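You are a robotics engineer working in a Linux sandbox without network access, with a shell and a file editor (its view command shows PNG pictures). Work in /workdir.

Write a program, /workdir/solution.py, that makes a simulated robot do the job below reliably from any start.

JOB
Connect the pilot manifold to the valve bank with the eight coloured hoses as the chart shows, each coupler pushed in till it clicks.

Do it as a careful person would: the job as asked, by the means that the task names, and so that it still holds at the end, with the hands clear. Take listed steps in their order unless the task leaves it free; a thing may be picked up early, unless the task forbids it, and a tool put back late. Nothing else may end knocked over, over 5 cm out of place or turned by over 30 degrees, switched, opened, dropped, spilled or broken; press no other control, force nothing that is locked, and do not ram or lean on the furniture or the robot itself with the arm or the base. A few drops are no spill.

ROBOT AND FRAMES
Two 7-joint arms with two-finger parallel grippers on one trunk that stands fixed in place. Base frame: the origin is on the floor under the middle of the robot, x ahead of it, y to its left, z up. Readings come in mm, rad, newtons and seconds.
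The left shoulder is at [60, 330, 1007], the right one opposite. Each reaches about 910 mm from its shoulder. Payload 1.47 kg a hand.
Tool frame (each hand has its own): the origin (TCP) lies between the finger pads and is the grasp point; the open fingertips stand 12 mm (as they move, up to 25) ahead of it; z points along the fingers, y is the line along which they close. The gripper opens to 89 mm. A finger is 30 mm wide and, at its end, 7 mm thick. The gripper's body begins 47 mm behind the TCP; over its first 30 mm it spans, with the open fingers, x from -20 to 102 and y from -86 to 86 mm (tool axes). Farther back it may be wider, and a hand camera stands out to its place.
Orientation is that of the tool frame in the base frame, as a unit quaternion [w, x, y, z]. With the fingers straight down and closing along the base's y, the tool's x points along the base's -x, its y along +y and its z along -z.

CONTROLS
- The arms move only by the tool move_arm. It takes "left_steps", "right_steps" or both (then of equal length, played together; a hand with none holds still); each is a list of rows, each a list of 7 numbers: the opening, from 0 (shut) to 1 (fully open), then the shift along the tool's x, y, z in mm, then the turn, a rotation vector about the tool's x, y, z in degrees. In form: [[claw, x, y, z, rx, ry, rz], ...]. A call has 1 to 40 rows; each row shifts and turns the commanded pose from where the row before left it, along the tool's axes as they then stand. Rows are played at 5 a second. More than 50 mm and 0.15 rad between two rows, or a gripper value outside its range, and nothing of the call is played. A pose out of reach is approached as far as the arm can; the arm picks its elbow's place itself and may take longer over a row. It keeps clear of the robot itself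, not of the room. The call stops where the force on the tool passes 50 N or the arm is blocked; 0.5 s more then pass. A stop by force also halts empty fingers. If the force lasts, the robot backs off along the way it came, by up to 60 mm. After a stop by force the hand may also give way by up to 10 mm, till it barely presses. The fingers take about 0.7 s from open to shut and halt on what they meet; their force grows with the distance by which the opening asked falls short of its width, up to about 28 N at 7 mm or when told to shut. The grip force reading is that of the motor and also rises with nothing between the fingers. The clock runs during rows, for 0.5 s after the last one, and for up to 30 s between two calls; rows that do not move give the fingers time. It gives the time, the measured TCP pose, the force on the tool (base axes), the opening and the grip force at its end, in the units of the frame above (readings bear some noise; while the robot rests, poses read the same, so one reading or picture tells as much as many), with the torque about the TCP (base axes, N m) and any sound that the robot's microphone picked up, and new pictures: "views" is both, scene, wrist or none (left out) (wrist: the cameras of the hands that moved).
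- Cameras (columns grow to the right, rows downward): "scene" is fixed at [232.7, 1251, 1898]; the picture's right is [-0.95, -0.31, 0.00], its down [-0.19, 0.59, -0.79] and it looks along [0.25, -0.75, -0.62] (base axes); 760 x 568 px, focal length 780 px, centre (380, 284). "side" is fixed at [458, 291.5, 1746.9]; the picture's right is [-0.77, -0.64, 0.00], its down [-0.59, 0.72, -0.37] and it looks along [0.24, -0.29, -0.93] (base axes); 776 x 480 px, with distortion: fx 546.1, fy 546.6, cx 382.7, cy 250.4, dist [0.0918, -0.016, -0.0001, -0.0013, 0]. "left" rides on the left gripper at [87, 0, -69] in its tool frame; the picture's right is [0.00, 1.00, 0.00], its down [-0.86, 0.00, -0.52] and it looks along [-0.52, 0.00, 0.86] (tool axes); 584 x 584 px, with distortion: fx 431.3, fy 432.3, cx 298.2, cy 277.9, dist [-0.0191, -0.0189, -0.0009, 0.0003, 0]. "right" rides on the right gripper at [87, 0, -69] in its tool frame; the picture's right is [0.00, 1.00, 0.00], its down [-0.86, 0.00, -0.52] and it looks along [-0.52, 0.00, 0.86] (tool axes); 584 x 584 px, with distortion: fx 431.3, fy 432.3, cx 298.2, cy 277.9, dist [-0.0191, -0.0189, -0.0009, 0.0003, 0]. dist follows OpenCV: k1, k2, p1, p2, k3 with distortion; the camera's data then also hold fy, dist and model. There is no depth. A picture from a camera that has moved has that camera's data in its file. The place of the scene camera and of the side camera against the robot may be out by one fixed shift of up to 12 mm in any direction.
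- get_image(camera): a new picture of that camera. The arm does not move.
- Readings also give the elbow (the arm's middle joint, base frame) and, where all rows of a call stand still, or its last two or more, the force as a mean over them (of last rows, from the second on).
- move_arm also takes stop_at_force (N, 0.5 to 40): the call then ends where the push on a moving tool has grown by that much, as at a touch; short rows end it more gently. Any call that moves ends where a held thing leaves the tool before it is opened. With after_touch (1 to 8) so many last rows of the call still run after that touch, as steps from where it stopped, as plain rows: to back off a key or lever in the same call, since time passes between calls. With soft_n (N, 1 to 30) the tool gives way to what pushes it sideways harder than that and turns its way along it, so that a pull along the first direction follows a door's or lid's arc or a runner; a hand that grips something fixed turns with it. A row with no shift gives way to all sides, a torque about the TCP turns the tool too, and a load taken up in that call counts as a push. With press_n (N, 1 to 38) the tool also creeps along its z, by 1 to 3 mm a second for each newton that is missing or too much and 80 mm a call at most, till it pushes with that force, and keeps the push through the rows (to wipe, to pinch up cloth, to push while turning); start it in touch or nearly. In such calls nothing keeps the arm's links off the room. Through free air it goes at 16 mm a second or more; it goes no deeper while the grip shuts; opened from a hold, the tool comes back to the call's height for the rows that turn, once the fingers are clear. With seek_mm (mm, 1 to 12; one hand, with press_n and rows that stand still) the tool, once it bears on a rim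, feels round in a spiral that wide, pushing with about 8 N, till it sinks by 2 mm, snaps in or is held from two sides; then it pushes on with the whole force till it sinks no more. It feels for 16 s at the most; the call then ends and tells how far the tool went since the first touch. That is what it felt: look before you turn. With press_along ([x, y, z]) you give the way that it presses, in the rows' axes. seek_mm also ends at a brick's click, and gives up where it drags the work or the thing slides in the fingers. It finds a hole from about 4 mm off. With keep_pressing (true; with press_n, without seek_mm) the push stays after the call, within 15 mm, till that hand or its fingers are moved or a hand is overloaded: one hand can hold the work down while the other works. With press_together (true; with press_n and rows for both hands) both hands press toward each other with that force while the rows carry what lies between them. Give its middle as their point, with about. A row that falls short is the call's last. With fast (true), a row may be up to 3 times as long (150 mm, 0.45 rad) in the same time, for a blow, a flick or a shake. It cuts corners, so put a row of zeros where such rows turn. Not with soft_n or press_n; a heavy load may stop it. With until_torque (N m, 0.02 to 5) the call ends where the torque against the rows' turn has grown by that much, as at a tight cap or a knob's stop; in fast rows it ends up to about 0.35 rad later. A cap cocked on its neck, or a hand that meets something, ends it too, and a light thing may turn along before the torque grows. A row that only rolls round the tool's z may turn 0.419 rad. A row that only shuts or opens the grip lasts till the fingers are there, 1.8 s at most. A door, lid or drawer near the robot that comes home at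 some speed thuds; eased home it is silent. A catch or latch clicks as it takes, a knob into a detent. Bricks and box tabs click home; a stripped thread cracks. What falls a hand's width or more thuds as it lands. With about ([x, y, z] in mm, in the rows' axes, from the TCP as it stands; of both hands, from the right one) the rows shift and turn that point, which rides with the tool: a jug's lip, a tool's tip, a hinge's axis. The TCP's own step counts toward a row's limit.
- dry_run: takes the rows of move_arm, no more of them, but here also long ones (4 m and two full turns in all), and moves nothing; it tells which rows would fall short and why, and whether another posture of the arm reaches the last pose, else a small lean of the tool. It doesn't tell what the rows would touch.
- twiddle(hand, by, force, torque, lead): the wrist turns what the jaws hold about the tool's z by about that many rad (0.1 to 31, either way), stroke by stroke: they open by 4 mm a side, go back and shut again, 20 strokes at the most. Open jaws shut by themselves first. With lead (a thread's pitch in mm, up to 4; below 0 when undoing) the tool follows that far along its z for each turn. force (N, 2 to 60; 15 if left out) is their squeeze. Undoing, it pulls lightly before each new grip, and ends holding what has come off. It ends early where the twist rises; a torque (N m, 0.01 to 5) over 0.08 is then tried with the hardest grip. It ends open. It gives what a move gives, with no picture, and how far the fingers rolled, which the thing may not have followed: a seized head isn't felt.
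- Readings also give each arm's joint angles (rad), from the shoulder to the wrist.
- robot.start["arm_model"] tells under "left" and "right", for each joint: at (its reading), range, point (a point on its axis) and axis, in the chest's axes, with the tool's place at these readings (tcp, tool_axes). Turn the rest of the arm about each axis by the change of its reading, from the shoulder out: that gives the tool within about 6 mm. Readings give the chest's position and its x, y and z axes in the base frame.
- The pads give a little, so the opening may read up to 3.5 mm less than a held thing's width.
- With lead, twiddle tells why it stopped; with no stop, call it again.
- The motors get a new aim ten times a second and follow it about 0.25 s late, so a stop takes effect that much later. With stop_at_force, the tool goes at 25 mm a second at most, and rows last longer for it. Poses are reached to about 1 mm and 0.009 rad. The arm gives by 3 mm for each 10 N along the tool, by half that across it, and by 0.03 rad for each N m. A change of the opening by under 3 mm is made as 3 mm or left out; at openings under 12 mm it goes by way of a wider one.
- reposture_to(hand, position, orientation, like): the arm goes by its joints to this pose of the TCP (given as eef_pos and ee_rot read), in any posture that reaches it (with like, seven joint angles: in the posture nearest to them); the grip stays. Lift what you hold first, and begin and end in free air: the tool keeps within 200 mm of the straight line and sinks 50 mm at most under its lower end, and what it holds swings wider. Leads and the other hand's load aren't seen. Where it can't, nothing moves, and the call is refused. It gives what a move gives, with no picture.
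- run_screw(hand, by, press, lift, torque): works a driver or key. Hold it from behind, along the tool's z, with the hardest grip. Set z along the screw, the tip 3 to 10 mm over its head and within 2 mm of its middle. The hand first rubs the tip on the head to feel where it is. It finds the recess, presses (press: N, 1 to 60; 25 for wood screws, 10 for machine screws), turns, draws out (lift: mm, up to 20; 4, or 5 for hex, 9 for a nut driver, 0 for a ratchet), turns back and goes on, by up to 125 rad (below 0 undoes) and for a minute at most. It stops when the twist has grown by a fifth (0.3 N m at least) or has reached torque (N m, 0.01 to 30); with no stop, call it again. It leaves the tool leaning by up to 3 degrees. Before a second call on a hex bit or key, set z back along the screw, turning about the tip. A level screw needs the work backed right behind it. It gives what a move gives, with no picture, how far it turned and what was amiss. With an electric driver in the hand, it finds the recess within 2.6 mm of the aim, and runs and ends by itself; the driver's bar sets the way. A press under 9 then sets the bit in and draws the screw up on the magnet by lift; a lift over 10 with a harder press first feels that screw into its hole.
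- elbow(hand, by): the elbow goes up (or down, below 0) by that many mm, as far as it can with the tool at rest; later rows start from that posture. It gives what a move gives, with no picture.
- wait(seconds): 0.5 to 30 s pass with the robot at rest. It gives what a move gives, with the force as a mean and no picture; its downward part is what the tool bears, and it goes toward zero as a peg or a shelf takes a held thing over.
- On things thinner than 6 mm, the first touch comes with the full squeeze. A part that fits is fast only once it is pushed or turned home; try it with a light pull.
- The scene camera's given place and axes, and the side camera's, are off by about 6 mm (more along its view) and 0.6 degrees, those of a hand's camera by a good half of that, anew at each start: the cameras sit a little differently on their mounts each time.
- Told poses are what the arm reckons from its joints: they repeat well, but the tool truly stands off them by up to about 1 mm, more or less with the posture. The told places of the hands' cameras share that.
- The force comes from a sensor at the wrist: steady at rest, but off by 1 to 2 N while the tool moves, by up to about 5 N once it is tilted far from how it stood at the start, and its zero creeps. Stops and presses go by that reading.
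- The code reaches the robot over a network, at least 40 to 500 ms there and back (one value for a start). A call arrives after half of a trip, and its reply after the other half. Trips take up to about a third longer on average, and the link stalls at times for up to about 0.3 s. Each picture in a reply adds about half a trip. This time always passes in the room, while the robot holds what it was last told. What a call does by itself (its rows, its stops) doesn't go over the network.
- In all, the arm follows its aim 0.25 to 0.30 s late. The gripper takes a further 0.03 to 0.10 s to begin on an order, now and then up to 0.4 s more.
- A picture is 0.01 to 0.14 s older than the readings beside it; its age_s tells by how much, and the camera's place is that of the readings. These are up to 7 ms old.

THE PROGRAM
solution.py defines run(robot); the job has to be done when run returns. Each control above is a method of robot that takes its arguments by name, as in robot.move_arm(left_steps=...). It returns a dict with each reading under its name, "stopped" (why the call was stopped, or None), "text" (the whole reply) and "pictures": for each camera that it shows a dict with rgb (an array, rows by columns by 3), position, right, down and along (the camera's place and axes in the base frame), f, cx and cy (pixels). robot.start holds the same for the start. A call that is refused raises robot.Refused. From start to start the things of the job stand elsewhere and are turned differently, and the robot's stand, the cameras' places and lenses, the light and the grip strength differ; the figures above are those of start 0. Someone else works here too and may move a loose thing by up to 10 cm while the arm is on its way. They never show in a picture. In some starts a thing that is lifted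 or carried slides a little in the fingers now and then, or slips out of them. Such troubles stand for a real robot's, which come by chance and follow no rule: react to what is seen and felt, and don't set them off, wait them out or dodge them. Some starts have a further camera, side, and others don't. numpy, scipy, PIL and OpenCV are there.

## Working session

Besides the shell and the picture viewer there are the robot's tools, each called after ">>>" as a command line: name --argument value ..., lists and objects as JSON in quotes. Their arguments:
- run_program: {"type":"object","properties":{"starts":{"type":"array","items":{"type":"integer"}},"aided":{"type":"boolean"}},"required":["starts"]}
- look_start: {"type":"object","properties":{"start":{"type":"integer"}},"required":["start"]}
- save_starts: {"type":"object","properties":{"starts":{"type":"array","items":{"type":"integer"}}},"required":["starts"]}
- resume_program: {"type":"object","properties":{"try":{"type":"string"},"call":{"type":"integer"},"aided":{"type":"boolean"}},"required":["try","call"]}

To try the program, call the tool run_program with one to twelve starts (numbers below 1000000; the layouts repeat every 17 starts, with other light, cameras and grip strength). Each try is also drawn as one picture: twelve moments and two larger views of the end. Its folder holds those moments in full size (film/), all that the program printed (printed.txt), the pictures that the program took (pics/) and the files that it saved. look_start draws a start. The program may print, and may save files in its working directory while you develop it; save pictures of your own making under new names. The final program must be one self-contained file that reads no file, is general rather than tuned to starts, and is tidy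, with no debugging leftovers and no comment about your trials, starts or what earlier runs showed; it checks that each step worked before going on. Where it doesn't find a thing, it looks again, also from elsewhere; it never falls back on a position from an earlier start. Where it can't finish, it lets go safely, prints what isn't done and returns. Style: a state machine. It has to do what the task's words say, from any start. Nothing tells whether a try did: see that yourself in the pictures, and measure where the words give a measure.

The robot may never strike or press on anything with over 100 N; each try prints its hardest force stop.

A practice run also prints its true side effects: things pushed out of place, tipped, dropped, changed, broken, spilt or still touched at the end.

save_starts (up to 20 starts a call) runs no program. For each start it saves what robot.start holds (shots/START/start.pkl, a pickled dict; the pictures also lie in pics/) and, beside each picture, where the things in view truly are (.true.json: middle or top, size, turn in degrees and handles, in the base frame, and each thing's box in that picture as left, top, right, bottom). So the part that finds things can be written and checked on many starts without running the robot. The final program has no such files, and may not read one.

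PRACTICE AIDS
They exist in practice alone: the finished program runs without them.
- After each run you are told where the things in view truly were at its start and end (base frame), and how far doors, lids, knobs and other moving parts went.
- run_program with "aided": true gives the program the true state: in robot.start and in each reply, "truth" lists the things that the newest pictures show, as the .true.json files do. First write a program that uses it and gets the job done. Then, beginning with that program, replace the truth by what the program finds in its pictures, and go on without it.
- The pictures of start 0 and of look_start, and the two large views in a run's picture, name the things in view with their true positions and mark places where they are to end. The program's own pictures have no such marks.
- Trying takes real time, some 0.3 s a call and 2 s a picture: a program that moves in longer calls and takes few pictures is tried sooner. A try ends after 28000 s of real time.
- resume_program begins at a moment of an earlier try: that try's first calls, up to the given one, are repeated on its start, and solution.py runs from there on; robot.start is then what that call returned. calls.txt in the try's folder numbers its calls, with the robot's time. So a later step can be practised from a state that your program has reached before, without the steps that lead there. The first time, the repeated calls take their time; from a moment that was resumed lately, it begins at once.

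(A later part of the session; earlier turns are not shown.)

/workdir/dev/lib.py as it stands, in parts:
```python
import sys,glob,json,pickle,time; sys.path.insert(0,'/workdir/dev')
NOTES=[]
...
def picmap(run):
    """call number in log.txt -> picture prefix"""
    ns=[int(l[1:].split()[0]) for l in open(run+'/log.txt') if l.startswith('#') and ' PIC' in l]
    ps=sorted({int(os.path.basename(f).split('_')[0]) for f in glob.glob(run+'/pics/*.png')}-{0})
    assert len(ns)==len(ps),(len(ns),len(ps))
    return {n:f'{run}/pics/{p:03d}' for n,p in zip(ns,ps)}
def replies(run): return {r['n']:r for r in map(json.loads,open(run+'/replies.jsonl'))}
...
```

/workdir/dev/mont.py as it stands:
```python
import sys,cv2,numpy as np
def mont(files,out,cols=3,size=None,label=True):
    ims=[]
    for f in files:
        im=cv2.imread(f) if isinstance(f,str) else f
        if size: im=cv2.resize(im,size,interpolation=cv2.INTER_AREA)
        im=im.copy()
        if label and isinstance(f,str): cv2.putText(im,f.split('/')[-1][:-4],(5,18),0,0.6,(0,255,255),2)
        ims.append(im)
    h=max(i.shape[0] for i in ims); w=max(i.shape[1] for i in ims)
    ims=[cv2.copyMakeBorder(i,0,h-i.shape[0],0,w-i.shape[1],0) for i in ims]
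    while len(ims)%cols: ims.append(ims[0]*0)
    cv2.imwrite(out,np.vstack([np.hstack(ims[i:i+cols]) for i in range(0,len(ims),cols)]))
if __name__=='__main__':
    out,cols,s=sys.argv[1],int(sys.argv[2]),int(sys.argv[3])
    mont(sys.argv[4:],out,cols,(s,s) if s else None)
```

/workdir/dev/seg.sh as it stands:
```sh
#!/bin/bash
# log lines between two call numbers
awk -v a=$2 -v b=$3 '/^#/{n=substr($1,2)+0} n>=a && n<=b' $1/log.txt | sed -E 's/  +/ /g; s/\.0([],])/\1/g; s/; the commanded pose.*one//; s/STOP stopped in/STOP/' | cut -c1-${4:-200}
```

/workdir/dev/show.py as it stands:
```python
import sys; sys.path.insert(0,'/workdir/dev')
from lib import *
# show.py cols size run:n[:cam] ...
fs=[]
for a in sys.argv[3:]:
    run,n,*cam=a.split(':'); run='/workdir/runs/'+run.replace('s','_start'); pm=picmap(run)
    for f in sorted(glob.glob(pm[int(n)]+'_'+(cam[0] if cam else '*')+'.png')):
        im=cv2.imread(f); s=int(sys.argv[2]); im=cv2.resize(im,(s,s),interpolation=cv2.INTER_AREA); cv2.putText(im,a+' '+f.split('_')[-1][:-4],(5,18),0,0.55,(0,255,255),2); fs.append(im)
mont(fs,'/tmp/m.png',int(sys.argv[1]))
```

```bash
cd /workdir && python3 dev/flow.py 017s0 017s5 017s15 017s8 | cut -c1-1500
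```

```text
== /017_start0
survey#1
[red#19] drag [red#33] lift INJ:shake q0.59 INJ:askew l(-6,24,p-0) r(-4,19,p1) turn_up#60 hand_back#64 steady#66 q0.53 l(-6,24,p0) r(-5,21,p4)
[yellow#94] drag [yellow#109] lift q0.63 l(-6,30,p-6) r(-4,22,p1) INJ:retreat !#134:injected retreat#135 l(-6,30,p-5) r(-4,22,p1)
[green#155] lift q-0.36 steady#176 q0.49 INJ:askew l(-8,20,p-0) r(-4,26,p-4) turn_up#189 hand_back#193 start_over#195 put_down#197 [green#200] lift q0.55 l(-7,24,p-2) r(-6,20,p4) seekr(-1,0,1)
[purple#241] lift q0.45 l(-6,24,p-1) r(-6,23,p3) seekl(-2,2,-2) OFF#275l(10,1) !#276:stand_in_its_port_before_the_left_hand retreat#277 r(-7,23,p3) turn_up#282 hand_back#286 OFF#286l(8,1) steady#288 OFF#288l(7,1) OFF#292l(7,1) q0.0 steady#294 q0.18 steady#300 OFF#304l(6,1) q0.13 start_over#306 OFF#307l(15,2) put_down#308 [purple#311] drag [purple#322] drag [purple#330] lift q0.09 steady#345 q0.44 l(-7,22,p-0) r(-5,21,p-0) INJ:retreat !#371:injected retreat#372 POP l(-8,18,p1) r(-6,17,p0)
[blue#400] lift q0.51 INJ:drop THUD l(-7,19,p2) turn_up#431 hand_back#435 steady#437 q0.55 l(-7,19,p2) r(-5,20,p2)
[teal#465] drag [teal#479] lift q0.55 !#493:is_hose_is_wound_round_the_one_in_hand start_over#494 put_down#496 [white#499] lift put_down#508 THUD [teal#511] lift q0.5 l(-7,20,p1) r(-4,18,p-9) turn_up#533 hand_back#537 steady#539 q0.55 l(-7,20,p1) r(-5,18,p1) INJ:retreat !#564:injected retreat#565 l(-6,18,p0) r(-6,17,p1)
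[orange#599] lift INJ:drop THUD !#620:injected start_over#621 [orange#624] lift q0.58 l(-6,24,p-2) r(-5,20,p2) seekr(-2,1,1)
[white#665] lift q0.44 l(-8,20,p0) r(-6,21,p-0) INJ:drop !#697:injected retreat#698 l(-8,20,p0) r(5,22,p-4) turn_up#701 hand_back#705 steady#707 q0.52 l(-8,20,p1) r(6,17,p1) turn_up#720 hand_back#724 steady#726 q0.53 l(-8,20,p0) r(-7,17,p-2) seekl(-0,0,-2) seekr(-2,0,1)
inspect#756 report#763
== /017_start5
survey#1 OFF#4l(335,115) !#4:and_does_not_get_to_[_650._120._1070.] survey#5
[red#20] lift INJ:shake q0.63 INJ:askew l(-6,23,p-1) r(-3,24,p9) turn_up#53 hand_back#57 steady#59 q0.52 l(-6,20,p-1) r(-3,24,p9)
[yellow#87] drag [yellow#102] lift q0.62 !#116:is_hose_is_wound_round_the_one_in_hand start_over#117 put_down#119 [white#122] drag [white#133] lift put_down#139 [yellow#142] lift q0.59 l(-6,23,p-1) r(-6,24,p2) INJ:retreat !#167:injected retreat#168 l(-6,23,p-1) r(-6,24,p3)
[green#188] lift q0.22 steady#209 q0.46 INJ:askew l(-6,23,p1) r(-7,24,p2) turn_up#222 hand_back#226 start_over#228 put_down#230 [green#233] lift !#241:the_held_thing_left_the_tool start_over#242 [green#245] lift q0.43 l(-6,20,p0) r(-6,24,p2)
[purple#282] lift q0.5 l(-5,24,p-0) r(-5,20,p1) INJ:retreat !#323:injected retreat#324 POP l(-6,18,p-1) r(-5,16,p1) seekr(-0,-0,0)
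[blue#353] lift q0.51 INJ:drop THUD l(-6,23,p-0) turn_up#384 hand_back#388 steady#390 q0.54 l(-6,23,p0) r(-4,21,p3) seekr(-0,-0,0)
[teal#419] drag [teal#433] lift q0.43 l(-7,25,p-1) r(-6,23,p1) INJ:retreat !#467:injected retreat#468 l(-5,18,p1) r(-5,16,p1) !#487:the_held_thing_left_the_tool retreat#488 l(-5,18,p0) turn_up#493 hand_back#497 steady#499 q0.55 l(-5,18,p0) r(-5,17,p2)
[orange#530] lift INJ:drop THUD !#551:injected start_over#552 [orange#555] lift q0.56 l(-5,23,p-1) r(-4,21,p3) seekr(-0,-0,1)
[white#596] lift q0.39 l(-5,22,p-1) r(-6,21,p-6) INJ:drop !#628:injected retreat#629 l(-5,22,p-1) r(-12,24,p-14) turn_up#632 hand_back#636 steady#638 q0.46 l(-5,22,p-2) r(-4,14,p-3) seekr(-1,-1,1) OFF#660r(8,1) !#661:tand_in_its_port_before_the_right_hand retreat#662 l(-7,17,p-1) r(-20,13,p4) turn_up#671 hand_back#675 steady#677 OFF#677r(9,1) q0.35 l(-6,18,p-1) r(-4,15,p-4) seekr(-2,-1,2)
inspect#706 report#713
== 017_start15
survey#1 OFF#4l(362,118) !#4:and_does_not_get_to_[_650._120._1070.] survey#5
[red#20] drag [red#35] lift INJ:shake q0.55 INJ:askew l(-4,24,p-1) r(-7,21,p-1) turn_up#62 hand_back#66 steady#68 q0.53 l(-6,19,p-1) r(-7,21,p-1) seekl(-0,0,1)
[yellow#97] drag [yellow#112] lift q0.54 l(-6,19,p1) r(-7,23,p-2) INJ:retreat !#137:injected retreat#138 l(-7,19,p1) r(-7,23,p-2)
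[green#158] lift q0.48 INJ:askew l(-6,19,p-2) r(-6,24,p2) turn_up#186 hand_back#190 start_over#192 put_down#194 [green#197] lift q0.45 l(-8,20,p-1) r(-6,27,p-1) seekl(-1,3,-0) OFF#228l(8,1) !#229:stand_in_its_port_before_the_left_hand retreat#230 l(-28,18,p3) r(-6,27,p0) turn_up#235 hand_back#239 steady#241 q0.47 l(-6,19,p-0) r(-6,28,p-0) seekl(-1,1,1)
[purple#270] lift q0.13 steady#291 q0.48 THUD r(-5,20,p1) turn_up#304 hand_back#308 !#308:the_arm_was_blocked OFF#309r(10,2) OFF#309l(6,1) r(-4,20,p-23) turn_up#314 hand_back#318 !#318:the_arm_was_blocked OFF#319r(9,1) OFF#319l(7,1) r(-3,20,p-27) turn_up#324 hand_back#328 !#328:the_arm_was_blocked OFF#329r(9,2) OFF#329l(7,1) r(-3,20,p-27) turn_up#334 hand_back#338 !#338:the_arm_was_blocked OFF#339r(10,1) r(-3,20,p-27) turn_up#344 hand_back#348 !#348:the_arm_was_blocked OFF#349r(8,2) r(-2,20,p-28) turn_up#354 hand_back#358 !#358:the_arm_was_blocked OFF#359r(9,2) r(-2,20,p-27) turn_up#364 hand_back#368 !#368:the_arm_was_blocked OFF#369r(9,1) r(-2,20,p-28) turn_up#374 hand_back#378 !#378:the_arm_was_blocked OFF#379r(9,1) r(-3,22,p-30) turn_up#384 hand_back#388 !#388:the_arm_was_blocked OFF#389r(9,1) r(-3,22,p-31) turn_up#394 hand_back#398 !#398:the_arm_was_blocked OFF#399r(8,1) r(-2,22,p-31) turn_up#404 hand_back#408 !#408:the_arm_was_blocked OFF#409r(9,1) r(-3,23,p-34) turn_up#414 hand_back#418 THUD !#418:the_held_thing_left_the_tool turn_up#424 hand_back#428 start_over#430 put_down#432 [purple#435] drag [purple#446] lift q0.45 l(-3,23,p0) r(-5,20,p4) seekl(-2,1,-0) INJ:retreat !#482:injected retreat#483 POP l(-6,18,p0) r(-7,16,p3) seekr(-1,-0,-0)
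[blue#512] lift q0.53 INJ:drop THUD l(-5,22,p-0) turn_up#543 hand_back#547 steady#549 q0.53 l(-5,22,p0) r(-4,19,p2) seekl(0,0,1) !#569:stand_in_its_port_before_the_left_hand retreat#570 l(-30,16,p-0) r(-5,19,p2) turn_up#575 hand_back#579 OFF#579l(8,1) steady#581 OFF#581l(16,1) q0.52 l(-6,20,p-0) r(-4,20,p2) seekl(-2,3,-0) OFF#600l(9,1) !#601:stand_in_its_port_before_the_left_hand retreat#602 r(-4,19,p3) turn_up#607 hand_back#611 OFF#611l(9,1) steady#613 OFF#613l(8,1) OFF#617l(7,1) q-0.73 steady#619 q-0.37 steady#625 OFF#629l(6,1) q0.0 start_over#631 THUD !#632:the_held_thing_left_the_tool start_over#633 THUD [blue#636] [blue#642] [blue#645] [blue#648] give_up#648
[teal#648] lift q0.47 l(-6,24,p-1) r(-6,20,p5) seekl(-1,0,0) seekr(3,1,-0) OFF#683r(7,1) INJ:retreat !#684:injected retreat#685 l(-5,18,p0) r(-14,19,p-10) turn_up#701 hand_back#705 steady#707 q0.53 l(-4,18,p1) r(-5,19,p1) seekr(2,0,-0)
[orange#739] lift INJ:drop THUD !#760:injected start_over#761 [orange#764] lift q0.53 l(-3,28,p0) r(-6,22,p1)
[white#804] drag [white#819] [white#825] lift q-0.01 steady#842 q0.24 steady#848 q0.28 start_over#854 put_down#856 [white#859] lift q0.16 steady#877 q0.09 steady#883 q0.21 start_over#889 put_down#891 [white#894] lift q0.16 steady#912 q0.25 steady#918 q0.23 start_over#924 put_down#926 [white#929] lift q0.08 steady#947 q0.16 steady#953 q0.42 l(-8,18,p-4) r(-3,25,p-6) turn_up#966 hand_back#970 steady#972 q0.05 steady#978 q0.08 steady#984 q0.02 start_over#990 put_down#992 [white#995] lift q0.02 steady#1013 q0.24 steady#1019 q0.18 start_over#1025 put_down#1027 [white#1030] lift q-0.14 steady#1048 q0.22 steady#1054 q0.18 start_over#1060 put_down#1062 [white#1065] lift q0.11 steady#1083 q0.29 steady#1089 q0.1 start_over#1095 put_down#1097 [white#1100] lift q0.14 steady#1118 q0.28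 steady#1124 q0.12 start_over#1130 put_down#1132 [white#1135] give_up#1135
inspect#1135 report#1139
== /017_start8
survey#1
[red#19] lift INJ:shake q0.53 INJ:askew l(-5,23,p-0) r(-3,17,p2) turn_up#52 hand_back#56 steady#58 q0.55 l(-6,22,p1) r(-3,18,p3)
[yellow#86] drag [yellow#101] lift q0.56 l(-5,21,p3) r(-6,23,p-0) seekr(-3,2,-1) INJ:retreat !#127:injected retreat#128 l(-5,20,p3) r(-4,25,p-0) seekl(-1,-0,-0) seekr(-1,1,-0)
[green#150] lift q0.48 INJ:askew l(-6,20,p-0) r(-6,23,p0) turn_up#178 hand_back#182 start_over#184 put_down#186 [green#189] lift q0.48 l(-7,22,p-0) r(-6,23,p-1) seekr(-3,2,-1) OFF#223r(6,1)
[purple#230] lift q0.5 l(-5,23,p-0) r(-6,20,p-0) seekl(-0,2,-2) OFF#264l(10,1) !#265:stand_in_its_port_before_the_left_hand retreat#266 r(-6,21,p-1) turn_up#271 hand_back#275 OFF#275l(8,1) steady#277 OFF#277l(16,1) q0.47 l(-5,18,p1) r(-6,20,p-0) INJ:retreat !#303:injected retreat#304 POP l(-8,17,p-1) r(-5,17,p1)
[blue#332] lift q0.5 INJ:drop THUD l(-6,22,p1) turn_up#363 hand_back#367 steady#369 q0.54 l(-6,22,p1) r(-6,21,p2) seekl(-0,-0,0) seekr(-1,-0,0)
[teal#399] drag [teal#413] lift q0.52 l(-6,22,p1) r(-7,24,p-1) seekl(-0,1,-1) INJ:retreat !#448:injected retreat#449 l(-5,18,p-0) r(-6,18,p-0)
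[orange#483] drag [orange#497] lift INJ:drop THUD !#512:injected start_over#513 [orange#516] lift q0.61 l(-6,24,p-0) r(-5,21,p-0)
[white#556] lift q0.49 l(-7,18,p-3) r(-7,23,p-2) INJ:drop !#588:injected retreat#589 l(-7,19,p-3) r(-13,26,p-7) turn_up#592 hand_back#596 steady#598 q0.41 l(-6,20,p-3) r(-7,19,p2) seekl(-2,0,0) seekr(-1,1,0)
inspect#628 report#635
```

```bash
cd /workdir && dev/seg.sh runs/017_start0 262 292 260; echo; dev/seg.sh runs/017_start8 254 280 260
```

```text
#262 move t=606.1 | r [592. 260.5 871.1] F[-1. 0.3 -0.7] g88.3
#263 move t=607.6 | r [592.3 260.2 871.6] F[-0.5 0.7 -0.6] g14.4
 STATE bring purple
#264 move t=610.8 | l [ 570.3 139.9 1170.5] F[-0.1 -0.2 -0.8] g16.3 | r [539.2 -64.4 900.8] F[-0.7 0.3 -0.7] g14.4
 STATE turn_level purple
#265 repo t=612.4 | l [ 560.3 143.7 1087.3] F[-0.4 0. -0.5] g16.3
#266 repo t=613.8 | l [ 550.3 147.3 1003.5] F[-0.3 -0.1 -0.5] g16.3
#267 repo t=615.9 | l [539.8 150.3 920.3] F[ 0. -0.5 -0.8] g16.6
 STATE gauge purple
#268 move t=617.4 | l [539.6 65.1 900.6] F[-0.1 -0.2 -0.8] g16.6 | r [540.8 -64.9 900.1] F[-0.7 0.5 -1. ] g14.4 PIC 
 held left [-5.6 0. 23.8] -0.71 0.43 world [553.5 48.4 889.4]
 held right [-6.2 -0. 22.8] 2.52 0.32 world [554.1 -49. 888.7]
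 STATE line_up purple
#269 move t=621.1 | l [659.9 85. 859.1] F[-0.1 -0.2 -1. ] g16.6 | r [706.8 -86.1 861. ] F[-1.1 0.1 -1.5] g14.4 PIC 
 port left [-0. -0.2 0. ]
 port right [-0.2 -0.2 0. ]
#270 move t=622.7 | l [658.7 85. 830.7] F[-0.1 -0.2 -0.5] g16.6 | r [706.8 -84.6 832.4] F[-1.1 0.3 -1.4] g14.4 PIC 
 STATE enter purple
#271 move t=624.2 STOP TOUCH | l [659.6 84.9 824.6] F[-0.1 -0.3 -0.5] g16.3
 entered left [ 0.3 -0.2 8.7]
#272 move t=642.1 | l [657.1 86.7 814. ] F[-7.7 -7.4 7.5] g14.7
 sought left [-2.2 1.6 -1.9]
#273 move t=643.6 | r [706.4 -85. 818.3] F[-2. 3. 0.1] g14.4
 entered right [-0.6 0.6 0.8]
 STATE shift_grips purple
#274 move t=645.1 | l [657.1 86.6 814.1] F[ 0.1 -0.4 -0.2] g25.6
#275 move t=646.3 | l [675.2 87.8 837.5] F[-1.6 -2.4 -1.6] g25.9
 OFF left 9.71 1.04
#276 move t=647.4 | l [673.7 82.6 838. ] F[-2.3 -8.6 -0.5] g14.4
 TROUBLE the coupler does not stand in its port before the left hand
 STATE retreat purple
#277 move t=649.9 | l [676.3 89.3 883. ] F[ 0.1 -0.3 -0.4] g8.0
#278 move t=652.4 | r [706.4 -85.4 862.8] F[-1.1 0.6 -1.1] g14.4
#279 move t=654.7 | l [575.4 117.2 859.3] F[ 0. -0.5 -1. ] g8.0
#280 move t=657.2 | r [ 579.8 -109.1 861.3] F[-1. 0.4 -2. ] g14.4
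 STATE gauge purple
#281 move t=659.1 | l [539.7 64.3 900.5] F[ 0.1 0. -1. ] g8.0 | r [540.1 -65.4 900.1] F[-0.8 0.5 -1.1] g14.4 PIC 
 held right [-6.7 0. 22.9] 2.61 0.32 world [553.4 -49.6 888.1]
 STATE turn_up purple
#282 move t=661.0 | r [ 540.4 -150.4 920.7] F[-0.5 0.1 -0.9] g14.4
#283 repo t=663.1 | r [ 550.3 -147.3 1004.3] F[-1. 0.8 -1.4] g14.4
#284 repo t=664.7 | r [ 560.5 -144.3 1087.8] F[-0.7 -0.1 -1. ] g14.4
#285 repo t=666.2 | r [ 570.5 -140.2 1170.7] F[-0.7 0.5 -1. ] g14.4
 STATE hand_back purple
#286 move t=669.3 | l [ 595.4 -262. 877.2] F[-0.3 -0.9 7.9] g8.0 | r [ 584.8 -330.2 1327.3] F[ -1.3 1.7 -10.5] g14.4
 OFF left 8.21 0.63
#287 move t=672.6 | l [ 596.1 -265.1 885.8] F[-0.4 -0.9 0.2] g89.0
 STATE steady purple
#288 move t=674.8 | l [ 613. -277.1 863.6] F[-1.1 -2.2 12.3] g89.3
 OFF left 7.22 1.14
#289 move t=680.1 | l [ 567.1 -320.4 866.3] F[ 0.1 -0.8 7.6] g89.0
#290 move t=688.4 | l [ 602. -292.3 869.1] F[-0.8 -1.2 7.5] g89.3
#291 move t=690.5 | l [ 564.3 -224. 873.7] F[ 0.4 -4.2 12.4] g89.0
 STATE catch purple
#292 move t=691.6 | l [ 534.7 -222.4 861. ] F[ 1.2 -6. 19.6] g88.3 PIC 
 OFF left 7.0 0.83

#254 repo t=605.0 | l [ 559.1 145. 1087. ] F[0.4 2.4 0. ] g16.4
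#255 repo t=606.4 | l [ 549.5 147.3 1003.2] F[1.1 1.5 0. ] g16.4
#256 repo t=609.2 | l [539.8 149.9 920.3] F[ 1.4 3.2 -0.2] g16.8
 STATE gauge purple
#257 move t=610.7 | l [540.3 64.6 900.3] F[ 1.7 2.9 -0.1] g16.8 | r [539.9 -64.3 899.9] F[-0.1 0.1 -0.1] g15.6 PIC 
 held left [-4.9 0. 22.9] -0.03 0.4 world [553.7 48.4 890. ]
 held right [-5.8 -0. 20.1] -0.43 0.24 world [551.5 -50.5 889.4]
 STATE line_up purple
#258 move t=615.0 | l [659.7 87.6 857.3] F[ 0.9 3.4 -0.3] g16.8 | r [709.9 -84.1 857.9] F[-0.4 0.2 -0.1] g14.8 PIC 
 port left [ 0.3 -0. 0. ]
 port right [-0.2 -0.2 0. ]
#259 move t=616.4 | l [660.8 86.5 830.2] F[ 1. 3.8 -0.2] g16.8 | r [709.4 -83. 829.5] F[-0.1 0.1 -0.1] g14.8 PIC 
 STATE enter purple
#260 move t=617.8 STOP TOUCH | l [661.3 86.4 824.9] F[0.8 3.4 0.3] g16.4
 entered left [ 0.5 -0. 9.8]
#261 move t=635.8 | l [660.4 88.2 812.7] F[-8.4 -0.6 7.6] g14.8
 sought left [-0.4 1.8 -2.4]
#262 move t=637.1 | r [709.4 -83.6 816.1] F[-2.2 0.6 1.6] g14.8
 entered right [-0.6 -0. 0.9]
 STATE shift_grips purple
#263 move t=639.0 | l [660.1 88.3 813.2] F[1.2 3.5 0.1] g25.6
#264 move t=640.8 | l [677.6 88.4 837.8] F[ 0.2 1.4 -0.1] g26.0
 OFF left 9.85 1.07
#265 move t=642.1 | l [675.7 83.1 838. ] F[-1.6 -4.9 0.3] g14.4
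 TROUBLE the coupler does not stand in its port before the left hand
 STATE retreat purple
#266 move t=644.5 | l [677.6 89.4 882.2] F[0.7 3.3 0.1] g8.0
#267 move t=647.0 | r [709.9 -83.3 859.8] F[-0.4 0.2 -0.3] g14.8
#268 move t=649.2 | l [576.2 116.6 858.9] F[ 0.8 3.2 -0.1] g8.0
#269 move t=651.7 | r [ 579.6 -106.7 858.7] F[-0.3 0.3 -0.2] g14.8
 STATE gauge purple
#270 move t=653.6 | l [538.9 64.8 900.2] F[ 1.7 2.8 -0.6] g8.0 | r [540.4 -65.1 901.1] F[-0.3 0. -0.2] g14.8 PIC 
 held right [-5.8 0. 20.9] -0.94 0.26 world [552.5 -50.6 890.5]
 STATE turn_up purple
#271 move t=655.4 | r [ 539.8 -150.2 919.7] F[-0.3 0.2 -0.3] g14.8
#272 repo t=657.3 | r [ 549.5 -147.2 1003.1] F[-0.4 0.1 -0.1] g14.8
#273 repo t=658.8 | r [ 559.7 -144. 1087.1] F[-0.4 0.4 -0.2] g14.8
#274 repo t=660.3 | r [ 569.6 -139.9 1170.7] F[-0.4 0.4 0.2] g14.8
 STATE hand_back purple
#275 move t=663.4 | l [ 596.5 -261.8 877.2] F[1.6 2.2 7.5] g8.0 | r [ 586.9 -329.1 1327.1] F[-0.2 1. -7.9] g14.4
 OFF left 8.34 0.63
#276 move t=666.1 | l [ 596.8 -264.8 884.8] F[1.6 2.5 0.9] g88.8
 STATE steady purple
#277 move t=668.2 | l [ 612.1 -277.4 853.2] F[1.7 2.5 0.2] g88.8
 OFF left 16.49 1.13
#278 move t=673.5 | l [ 567.2 -320.1 869.6] F[1.9 2.8 0.3] g88.8
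#279 move t=681.9 | l [ 602.2 -291. 869.2] F[1.1 2.5 0.4] g88.8
#280 move t=683.9 | l [ 563.3 -222.3 868.6] F[1.4 2.6 0. ] g88.8
 STATE catch purple
```

```bash
cd /workdir && grep -n "seek" runs/017_start0/calls.txt | head -5 | cut -c1-400; sed -n 1,6p runs/017_start0/calls.txt | cut -c1-300; python3 - <<'E'
import json
for l in open('runs/017_start0/replies.jsonl'):
    r=json.loads(l)
    if r['n'] in (270,271,272): print({k:v for k,v in r.items() if k!='truth'})
E
```

```text
1 2.1 s reposture_to
2 4.2 s reposture_to
3 6.3 s reposture_to
4 8.3 s reposture_to
5 10.4 s reposture_to
6 12.4 s reposture_to
{'n': 270, 'name': 'move_arm', 'colour': 'purple', 'stopped': None, 'time': 622.7, 'left_eef_pos': [658.7, 85.0, 830.7], 'left_ee_rot': [0.106, 0.773, -0.135, 0.611], 'left_force': [-0.1, -0.2, -0.5], 'left_wrist_torque': [0.0, 0.02, 0.05], 'left_finger_gap': 16.6, 'left_grip_force': 27.5, 'left_joint angles': [-0.302, 1.251, 0.906, 2.07, 0.002, -1.227, -0.876], 'left_elbow': [347.9, 376.8, 1067.9], 'right_eef_pos': [706.8, -84.6, 832.4], 'right_ee_rot': [-0.08, 0.795, 0.104, 0.592], 'right_force': [-1.1, 0.3, -1.4], 'right_wrist_torque': [0.02, -0.18, -0.08], 'right_finger_gap': 14.4, 'right_grip_force': 27.9, 'right_joint angles': [-0.22, 1.241, 0.909, 1.88, 0.175, -1.117, -0.909], 'right_elbow': [350.0, -352.0, 1071.1], "left joints allow a turn about the tool's z of": [4.887, -4.887], "right joints allow a turn about the tool's z of": [4.887, -5.236], 'chest position': [0.2, -0.0, 1007.1], 'chest axes': [[1.0, 0.0, -0.0001], [0.0, 1.0, 0.0], [0.0001, 0.0, 1.0]]}
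{'n': 271, 'name': 'move_arm', 'colour': 'purple', 'stopped': "stopped in row 1 (left hand): the force on the tool changed by as much as was asked; the commanded pose now lies on the row's line, as far along as the tool got", 'time': 624.2, 'left_eef_pos': [659.6, 84.9, 824.6], 'left_ee_rot': [0.109, 0.772, -0.137, 0.612], 'left_force': [-0.1, -0.3, -0.5], 'left_wrist_torque': [0.02, 0.02, 0.06], 'left_finger_gap': 16.3, 'left_grip_force': 27.9, 'left_joint angles': [-0.3, 1.267, 0.894, 2.058, -0.021, -1.223, -0.869], 'left_elbow': [348.9, 376.0, 1063.0], 'right_eef_pos': [706.7, -84.9, 832.3], 'right_ee_rot': [-0.08, 0.795, 0.104, 0.592], 'right_force': [-1.1, 0.1, -1.4], 'right_wrist_torque': [0.03, -0.19, -0.06], 'right_finger_gap': 14.4, 'right_grip_force': 28.1, 'right_joint angles': [-0.22, 1.241, 0.909, 1.88, 0.175, -1.117, -0.909], 'right_elbow': [350.2, -352.8, 1071.0], "left joints allow a turn about the tool's z of": [4.887, -4.887], 'chest position': [0.1, -0.0, 1007.1], 'chest axes': [[1.0, 0.0, 0.0], [0.0, 1.0, 0.0], [0.0, 0.0, 1.0]], 'stopped in row 1 (left hand)': "the force on the tool changed by as much as was asked; the commanded pose now lies on the row's line, as far along as the tool got"}
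{'n': 272, 'name': 'move_arm', 'colour': 'purple', 'stopped': None, 'time': 642.1, 'left_eef_pos': [657.1, 86.7, 814.0], 'left_ee_rot': [0.119, 0.765, -0.137, 0.618], 'left_force': [-7.7, -7.4, 7.5], 'left_mean force': [-0.27, -0.78, 6.37], 'left_wrist_torque': [-0.25, 0.13, -0.14], 'left_finger_gap': 14.7, 'left_grip_force': 27.6, 'left_joint angles': [-0.278, 1.274, 0.831, 2.047, -0.087, -1.237, -0.792], 'left_elbow': [349.9, 373.0, 1058.9], 'right_eef_pos': [706.4, -84.9, 832.5], 'right_ee_rot': [-0.08, 0.795, 0.104, 0.592], 'right_force': [-0.9, 0.5, -1.5], 'right_mean force': [-1.01, 0.3, -1.51], 'right_wrist_torque': [0.01, -0.19, -0.1], 'right_finger_gap': 14.4, 'right_grip_force': 27.6, 'right_joint angles': [-0.218, 1.239, 0.908, 1.88, 0.175, -1.117, -0.906], 'right_elbow': [349.9, -352.1, 1072.1], "left joints allow a turn about the tool's z of": [4.887, -4.887], 'the left tool went since the first touch': [-2.4, 1.7, -1.3], 'chest position': [-0.2, -0.2, 1007.1], 'chest axes': [[1.0, 0.0, 0.0003], [0.0, 1.0, 0.0002], [-0.0003, -0.0002, 1.0]]}
```

```bash
cd /workdir && cat > /tmp/sk.py <<'E'
import sys; sys.path.insert(0,'/workdir/dev')
from lib import *
for run in sorted(glob.glob('/workdir/runs/01[67]_start*')):
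    R=replies(run); L=open(run+'/log.txt').read().split('\n'); n=0; ent={}
    for l in L:
        if l.startswith('#'): n=int(l[1:].split()[0])
        elif l.startswith('   entered'): ent[l.split()[1]]=(n,l[l.index('['):])
        elif l.startswith('   sought'):
            h=l.split()[1]; r=R[n]; p=R[n-1]
            print(run[-11:].strip('/'),n,r['colour'],h[0],'ent',ent[h][1],'dt %.1f'%(r['time']-p['time']),'went',r.get(f'the {h} tool went since the first touch'),'end',l[l.index('['):],'F',r[h+'_force'],'gap',p[h+'_finger_gap'],r[h+'_finger_gap'],(r['stopped'] or '')[:60], r.get('heard') or '')
E
python3 /tmp/sk.py | sed -E 's/  +/ /g'; grep -h entered runs/01[67]_start*/log.txt | wc -l
```

```text
016_start0 65 red r ent [-0.6 1.1 10.7] dt 6.5 went [-0.2, -0.3, -0.2] end [-0.6 0.6 1. ] F [-0.9, 1.2, -0.7] gap 15.4 14.7 stopped in row 2 (right hand): it sank and bears again, or i 
016_start0 356 teal r ent [-0.1 0.3 10.4] dt 18.1 went [-1.8, 0.1, -1.0] end [-1.7 -0.2 0.2] F [-0.4, 0.7, 7.9] gap 16.3 16.3 
016_start1 65 red r ent [ 0. 0.4 10.8] dt 10.5 went [-0.5, 0.1, -0.5] end [0. 0.5 0.5] F [-3.1, 0.6, -1.2] gap 15.2 14.4 stopped in row 2 (right hand): it sank and bears again, or i 
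016_start1 120 yellow l ent [ 0.2 -0.6 9.2] dt 18.1 went [-0.8, 1.2, -1.1] end [-0.7 0.8 -0.5] F [0.2, 0.5, 4.9] gap 16.4 14.8 
016_start1 167 green l ent [ 0.9 0. 10.1] dt 6.4 went [0.5, -0.5, 0.0] end [ 1.1 -1. 0.4] F [-1.0, -0.5, 2.2] gap 14.8 14.4 stopped in row 2 (left hand): it sank and bears again, or is 
016_start12 112 yellow l ent [ 0.8 -0.1 9.1] dt 18.0 went [-0.2, 0.3, -1.8] end [-0.2 0.4 -1.5] F [1.5, -2.0, 7.4] gap 16.4 16.4 
016_start3 65 red l ent [-0.2 -0.3 10.1] dt 2.7 went [-0.3, -0.1, -9.5] end [-0.7 -0.6 0. ] F [-1.3, -0.4, 2.1] gap 16.5 16.5 stopped in row 2 (left hand): it sank and bears again, or is 
016_start3 214 purple r ent [ 0.5 0.2 10. ] dt 7.3 went [1.1, 0.4, -0.3] end [ 0.6 0.1 -0.2] F [0.2, -1.0, 1.5] gap 14.8 14.5 stopped in row 2 (right hand): it sank and bears again, or i 
016_start5 184 green r ent [-0. -0.2 11. ] dt 18.0 went [0.9, 0.9, -1.1] end [ 0.8 0. -1. ] F [0.3, 1.4, 5.4] gap 16.4 16.4 
016_start5 231 purple r ent [ 0.1 0.8 12. ] dt 6.1 went [-0.3, -0.3, 0.0] end [ 0.6 -1.1 0.6] F [0.1, -0.7, 1.4] gap 14.8 14.8 stopped in row 2 (right hand): it sank and bears again, or i 
016_start5 296 blue r ent [ 0.3 -0.3 13.4] dt 2.7 went [-1.3, -0.3, -9.8] end [ 0.3 -1. 1.1] F [-0.3, -1.6, 1.1] gap 14.4 14.4 stopped in row 2 (right hand): it sank and bears again, or i 
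016_start5 375 teal r ent [0.1 0. 9.6] dt 13.5 went [0.8, 0.4, -1.0] end [ 1.7 0.2 -1.1] F [-0.7, 0.5, 0.9] gap 14.8 14.4 stopped in row 2 (right hand): it sank and bears again, or i 
016_start5 422 orange r ent [ 0.7 -0.7 10.3] dt 6.6 went [-0.6, -0.2, 0.0] end [-0.1 -0.8 0.6] F [-0.4, -0.6, 1.8] gap 14.8 14.8 stopped in row 2 (right hand): it sank and bears again, or i 
017_start0 229 green r ent [ 0.5 0.6 11. ] dt 2.7 went [-0.4, -0.3, -9.6] end [-0.9 0.2 0.7] F [-1.1, 0.5, 0.5] gap 14.4 14.4 stopped in row 2 (right hand): it sank and bears again, or i 
017_start0 272 purple l ent [ 0.3 -0.2 8.7] dt 17.9 went [-2.4, 1.7, -1.3] end [-2.2 1.6 -1.9] F [-7.7, -7.4, 7.5] gap 16.3 14.7 
017_start0 653 orange r ent [-1. 0.5 9.7] dt 3.0 went [-0.7, 0.4, -9.4] end [-1.7 0.9 0.9] F [-1.3, 0.4, -0.8] gap 14.4 14.4 stopped in row 2 (right hand): it sank and bears again, or i 
017_start0 742 white l ent [-0.3 -0.4 8.1] dt 14.4 went [0.0, 0.4, -0.6] end [-0.3 0.3 -2.1] F [0.1, -0.4, 0.4] gap 14.7 14.4 stopped in row 2 (left hand): it sank and bears again, or is 
017_start0 744 white r ent [-0.7 0.2 11.3] dt 3.0 went [-1.0, 0.1, -9.9] end [-2.3 0.1 0.6] F [-1.4, 1.2, 0.2] gap 14.4 14.4 stopped in row 2 (right hand): it sank and bears again, or i 
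017_start15 84 red l ent [0.2 0. 9.7] dt 2.8 went [-0.5, 0.2, -9.1] end [-0.5 0.4 0.7] F [0.0, 2.4, 0.7] gap 16.0 16.0 stopped in row 2 (left hand): it sank and bears again, or is 
017_start15 225 green l ent [-0.2 0.5 10.1] dt 17.9 went [-0.7, 2.6, -0.9] end [-0.7 2.8 -0.1] F [0.9, 0.5, 7.1] gap 16.0 14.4 
017_start15 257 green l ent [ 0.3 0.3 10.3] dt 2.9 went [-0.8, 0.4, -9.1] end [-0.8 0.6 1.1] F [-0.5, 1.8, 1.2] gap 16.0 15.5 stopped in row 2 (left hand): it sank and bears again, or is 
017_start15 471 purple l ent [-0.4 0.3 9.8] dt 2.8 went [-1.7, 0.1, -10.2] end [-2.2 0.9 -0.5] F [0.0, 2.0, 0.9] gap 14.4 14.4 stopped in row 2 (left hand): it sank and bears again, or is 
017_start15 500 purple r ent [-0.2 -0.2 8.6] dt 3.0 went [-1.0, -0.4, -9.2] end [-1. -0.4 -0.3] F [0.2, 0.6, 2.7] gap 14.4 14.4 stopped in row 2 (right hand): it sank and bears again, or i 
017_start15 565 blue l ent [-0.8 0.3 12.1] dt 18.1 went [1.0, 0.2, -1.6] end [0.1 0.4 1.4] F [-4.0, 1.0, 6.4] gap 14.4 14.4 
017_start15 597 blue l ent [-0.3 1. 9.8] dt 18.0 went [-1.3, 2.1, -1.1] end [-1.6 2.6 -0.4] F [-0.8, -4.7, 5.6] gap 16.4 14.4 
017_start15 676 teal l ent [-0.5 0.4 9.5] dt 7.8 went [-0.6, -0.2, -0.1] end [-0.8 0. 0.1] F [-3.3, 2.2, 0.5] gap 16.8 15.3 stopped in row 2 (left hand): it sank and bears again, or is 
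017_start15 678 teal r ent [1.1 0.9 5.9] dt 17.7 went [1.8, 0.3, 0.1] end [ 2.8 0.7 -0.1] F [-4.3, -7.5, 11.0] gap 14.4 14.4 
017_start15 727 teal r ent [-0.1 0.2 11.3] dt 17.8 went [0.5, -0.2, -0.1] end [ 1.6 0.5 -0.1] F [1.4, -4.7, 2.2] gap 16.0 16.0 stopped in row 2 (right hand): it sank and bears again, or i 
017_start5 341 purple r ent [ 1.1 0.2 10.7] dt 11.1 went [-0.8, -0.1, -0.6] end [-0.5 -0.5 0.4] F [-0.5, -1.7, 1.5] gap 14.4 14.4 stopped in row 2 (right hand): it sank and bears again, or i 
017_start5 407 blue r ent [ 0.5 -0.8 6.6] dt 17.7 went [-0.4, 0.2, 0.2] end [-0.1 -0.5 0.5] F [6.0, 3.5, 4.4] gap 14.4 14.4 
017_start5 584 orange r ent [ 0.2 -0.7 10.7] dt 10.6 went [-0.9, 0.5, -0.1] end [-0.5 -0. 0.8] F [-0.4, -1.2, 1.4] gap 14.8 14.4 stopped in row 2 (right hand): it sank and bears again, or i 
017_start5 655 white r ent [-1. -0.7 11.7] dt 18.1 went [-0.1, -0.2, -0.4] end [-0.7 -1.1 1. ] F [-6.9, -5.1, 12.8] gap 14.4 14.4 
017_start5 694 white r ent [ 0.5 0.9 13.3] dt 4.5 went [-2.7, -2.3, -11.6] end [-2.2 -1.4 1.5] F [-0.7, -0.3, 1.2] gap 15.6 14.4 stopped in row 2 (right hand): it sank and bears again, or i 
017_start8 127 yellow r ent [-0.3 0.2 9.9] dt 17.9 went [-3.0, 1.5, -1.2] end [-3. 1.7 -0.8] F [3.8, -2.3, 4.2] gap 16.4 14.8 
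017_start8 136 yellow l ent [-0.2 -0. 9.3] dt 7.5 went [-1.2, 0.3, -0.3] end [-1.3 -0.1 -0.4] F [1.3, 3.3, 1.2] gap 14.4 14.4 stopped in row 2 (left hand): it sank and bears again, or is 
017_start8 138 yellow r ent [-0.3 0.4 10.3] dt 11.7 went [-0.4, 0.5, -0.6] end [-0.9 0.9 -0.4] F [-0.4, 0.0, 1.0] gap 14.8 14.4 stopped in row 2 (right hand): it sank and bears again, or i 
017_start8 218 green r ent [-0.3 0.1 9.6] dt 17.8 went [-2.7, 1.7, -1.2] end [-2.8 1.7 -1.2] F [1.5, 0.8, 5.2] gap 16.4 14.8 
017_start8 261 purple l ent [ 0.5 -0. 9.8] dt 18.0 went [-0.4, 2.0, -2.1] end [-0.4 1.8 -2.4] F [-8.4, -0.6, 7.6] gap 16.4 14.8 
017_start8 385 blue l ent [ 0.4 -0.1 10.2] dt 2.9 went [-0.4, 0.2, -9.5] end [-0.5 -0.4 0.1] F [0.3, 2.9, 1.0] gap 14.4 14.4 stopped in row 2 (left hand): it sank and bears again, or is 
017_start8 387 blue r ent [-0.2 0.5 9.5] dt 6.4 went [-0.7, -0.6, 0.0] end [-1. -0.3 0.3] F [-0.1, 0.5, 1.8] gap 14.4 14.4 stopped in row 2 (right hand): it sank and bears again, or i 
017_start8 441 teal l ent [-0.1 -0.3 9.3] dt 10.8 went [0.0, 0.9, -0.5] end [-0.3 0.7 -0.7] F [0.6, 3.0, 0.7] gap 14.4 14.4 stopped in row 2 (left hand): it sank and bears again, or is 
017_start8 614 white l ent [-0.9 0.3 9.5] dt 2.9 went [-0.7, 0.2, -9.3] end [-1.9 0.2 0.1] F [0.2, 4.0, 3.1] gap 14.8 14.4 stopped in row 2 (left hand): it sank and bears again, or is 
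017_start8 616 white r ent [-0.2 -0.2 11.1] dt 10.6 went [-0.4, 1.1, -0.5] end [-0.8 0.9 0.4] F [-0.6, -0.4, 1.5] gap 14.8 14.4 stopped in row 2 (right hand): it sank and bears again, or i 
182
```

```bash
cd /workdir && python3 dev/show.py 4 400 017s0:281 017s0:292 017s0:298 017s15:606 017s15:617 017s15:623 && dev/seg.sh runs/017_start15 600 636 220
```

```text
#600 move t=1326.1 | l [717.9 134.4 837. ] F[-0.1 0.6 -0.5] g26.5
 OFF left 9.04 1.31
#601 move t=1327.1 | l [716.4 129.1 836.9] F[-1.5 -4.8 -0.4] g14.4
 TROUBLE the coupler does not stand in its port before the left hand
 STATE retreat blue
#602 move t=1329.5 | l [718. 135.1 882.2] F[ 0. 1.3 -0.9] g8.0
#603 move t=1332.0 | r [659.2 -84.5 858.4] F[-0.4 0.1 0.9] g14.4
#604 move t=1334.6 | l [579.9 161. 857. ] F[ 0. 1.2 -0.9] g8.0
#605 move t=1336.7 | r [ 574.3 -108.4 856.7] F[0. 0. 0.8] g14.4
 STATE gauge blue
#606 move t=1338.5 | l [539.4 65.3 898.5] F[-0.2 1.6 -0.8] g8.0 | r [539.6 -64.5 898.5] F[ 1.3 -2.4 0.7] g14.4 PIC [545, 58, 861]y9.0t1 [550, -50, 889]y-131.0t2
 held right [-4. 0. 19.4] 2.53 0.25 world [551.1 -50.9 889.9]
 STATE turn_up blue
#607 move t=1340.2 | r [ 540.2 -150.3 919.7] F[ 0.7 -0.8 0.5] g14.4
#608 repo t=1342.0 | r [ 549.9 -146.5 1003.5] F[-0.2 -0.2 0.5] g14.4
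#609 repo t=1343.4 | r [ 560. -143.8 1086.2] F[-0.5 0.5 0.6] g14.4
#610 repo t=1344.8 | r [ 570.2 -140.1 1169.2] F[-0.9 1.1 0.8] g14.4
 STATE hand_back blue
#611 move t=1347.9 | l [ 596.2 -261.2 876.5] F[-0.3 0.7 7.8] g8.0 | r [ 587. -330.3 1325.3] F[-1.4 2.2 -8. ] g14.4
 OFF left 8.66 0.73
#612 move t=1350.7 | l [ 596.9 -265.2 886. ] F[-0.2 1.4 -0.1] g88.8
 STATE steady blue
#613 move t=1352.8 | l [ 614.3 -276.1 861.7] F[ 0. 1.1 12.3] g89.2
 OFF left 8.21 1.04
#614 move t=1358.2 | l [ 567.6 -320.7 867. ] F[ 1.5 2. 11.2] g88.8
#615 move t=1366.4 | l [ 601.4 -292.1 865.2] F[0.3 1.3 9.5] g89.2
#616 move t=1368.5 | l [ 563.8 -223.6 870.8] F[ 1.7 -0.6 12.4] g88.8
 STATE catch blue
#617 move t=1369.5 | l [ 537.1 -221.3 859.3] F[ 4.3 -1.6 20.2] g88.3 PIC [505, -239, 832]y23.0t16 [601, -341, 1309]y170.0t113
 OFF left 7.03 0.87
#618 move t=1370.8 | l [ 590.6 -223.2 868.6] F[ 1. -0.9 14.3] g88.8 PIC [557, -240, 841]y22.0t17 [600, -342, 1323]y170.0t113
 hanging [ 557.4 -244. 831.5] [ 2.3 -21. 53.3] -0.73
 STATE steady blue
#619 move t=1373.9 | l [ 614.8 -279.5 864.9] F[-0.1 1.2 11.9] g89.2
#620 move t=1379.1 | l [ 566.9 -319.9 867.7] F[ 1.6 2.1 12.4] g88.8
#621 move t=1387.3 | l [ 600.4 -291.4 866.5] F[ 0.3 1.3 10.5] g89.2
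#622 move t=1389.4 | l [ 564.8 -224.2 870.9] F[ 2. -0.8 14.1] g88.8
 STATE catch blue
#623 move t=1390.4 | l [ 536.8 -220.1 858.3] F[ 4.1 -1.5 20.1] g88.3 PIC [504, -238, 831]y23.0t16 [600, -340, 1308]y169.0t113
#624 move t=1391.7 | l [ 590.4 -223.9 868.5] F[ 0.8 -0.7 13.8] g88.8 PIC [557, -240, 841]y21.0t17 [599, -342, 1323]y169.0t113
 hanging [ 561.4 -587.7 726.8] [11.1 53.9 16.1] -0.37
 STATE steady blue
#625 move t=1394.3 | l [ 614.9 -279.1 864.6] F[ 0.4 0.9 12. ] g89.2
#626 move t=1399.5 | l [ 567.8 -320.4 867.9] F[ 1.5 2.1 12.2] g88.8
#627 move t=1407.7 | l [ 601. -291.7 865.9] F[ 0.3 1.4 10.6] g89.2
#628 move t=1409.8 | l [ 563.9 -223.9 871.4] F[ 2. -0.5 13.8] g88.8
 STATE catch blue
#629 move t=1410.8 | l [ 537.8 -220.7 858.1] F[ 4.1 -1.5 20.2] g88.3 PIC [505, -238, 830]y23.0t16 [600, -340, 1308]y168.0t113
 OFF left 6.28 0.87
#630 move t=1412.1 | l [ 589.9 -223.3 868.6] F[ 1.1 -0.8 14. ] g88.8 PIC [557, -240, 841]y22.0t17 [600, -341, 1323]y168.0t113
 hanging [ 546.6 -423.2 854.3] [-10.2 37.2 42.3] 0.0
 STATE start_over blue
#631 move t=1413.8 | l [ 590. -223.3 868.7] F[ 1. -0.8 13.9] g88.8
#632 move t=1416.6 STOP row 11 (right hand): the held thing left the tool HEARD thud | l [541.1 108.6 903.4] F[ 0.6 2.3 -2.2] g88.8
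 TROUBLE stopped in row 11 (right hand): the held thing left the tool
 STATE start_over blue
#633 move t=1417.4 HEARD thud, thud | l [540.4 105. 904.8] F[-0.3 1.2 -0.5] g88.8
#634 move t=1418.8 | l [539.6 149.7 919.2] F[ 0. 1.6 -0.4] g88.8
 STATE back_off blue
#635 move t=1420.1 | r [ 581.2 -337.7 1352.5] F[-1. 1.4 1.6] g40.0
 STATE find blue
#636 repo t=1421.7 | l [566.4 200.1 989.2] F[-0.1 0.7 -0.5] g88.8
```

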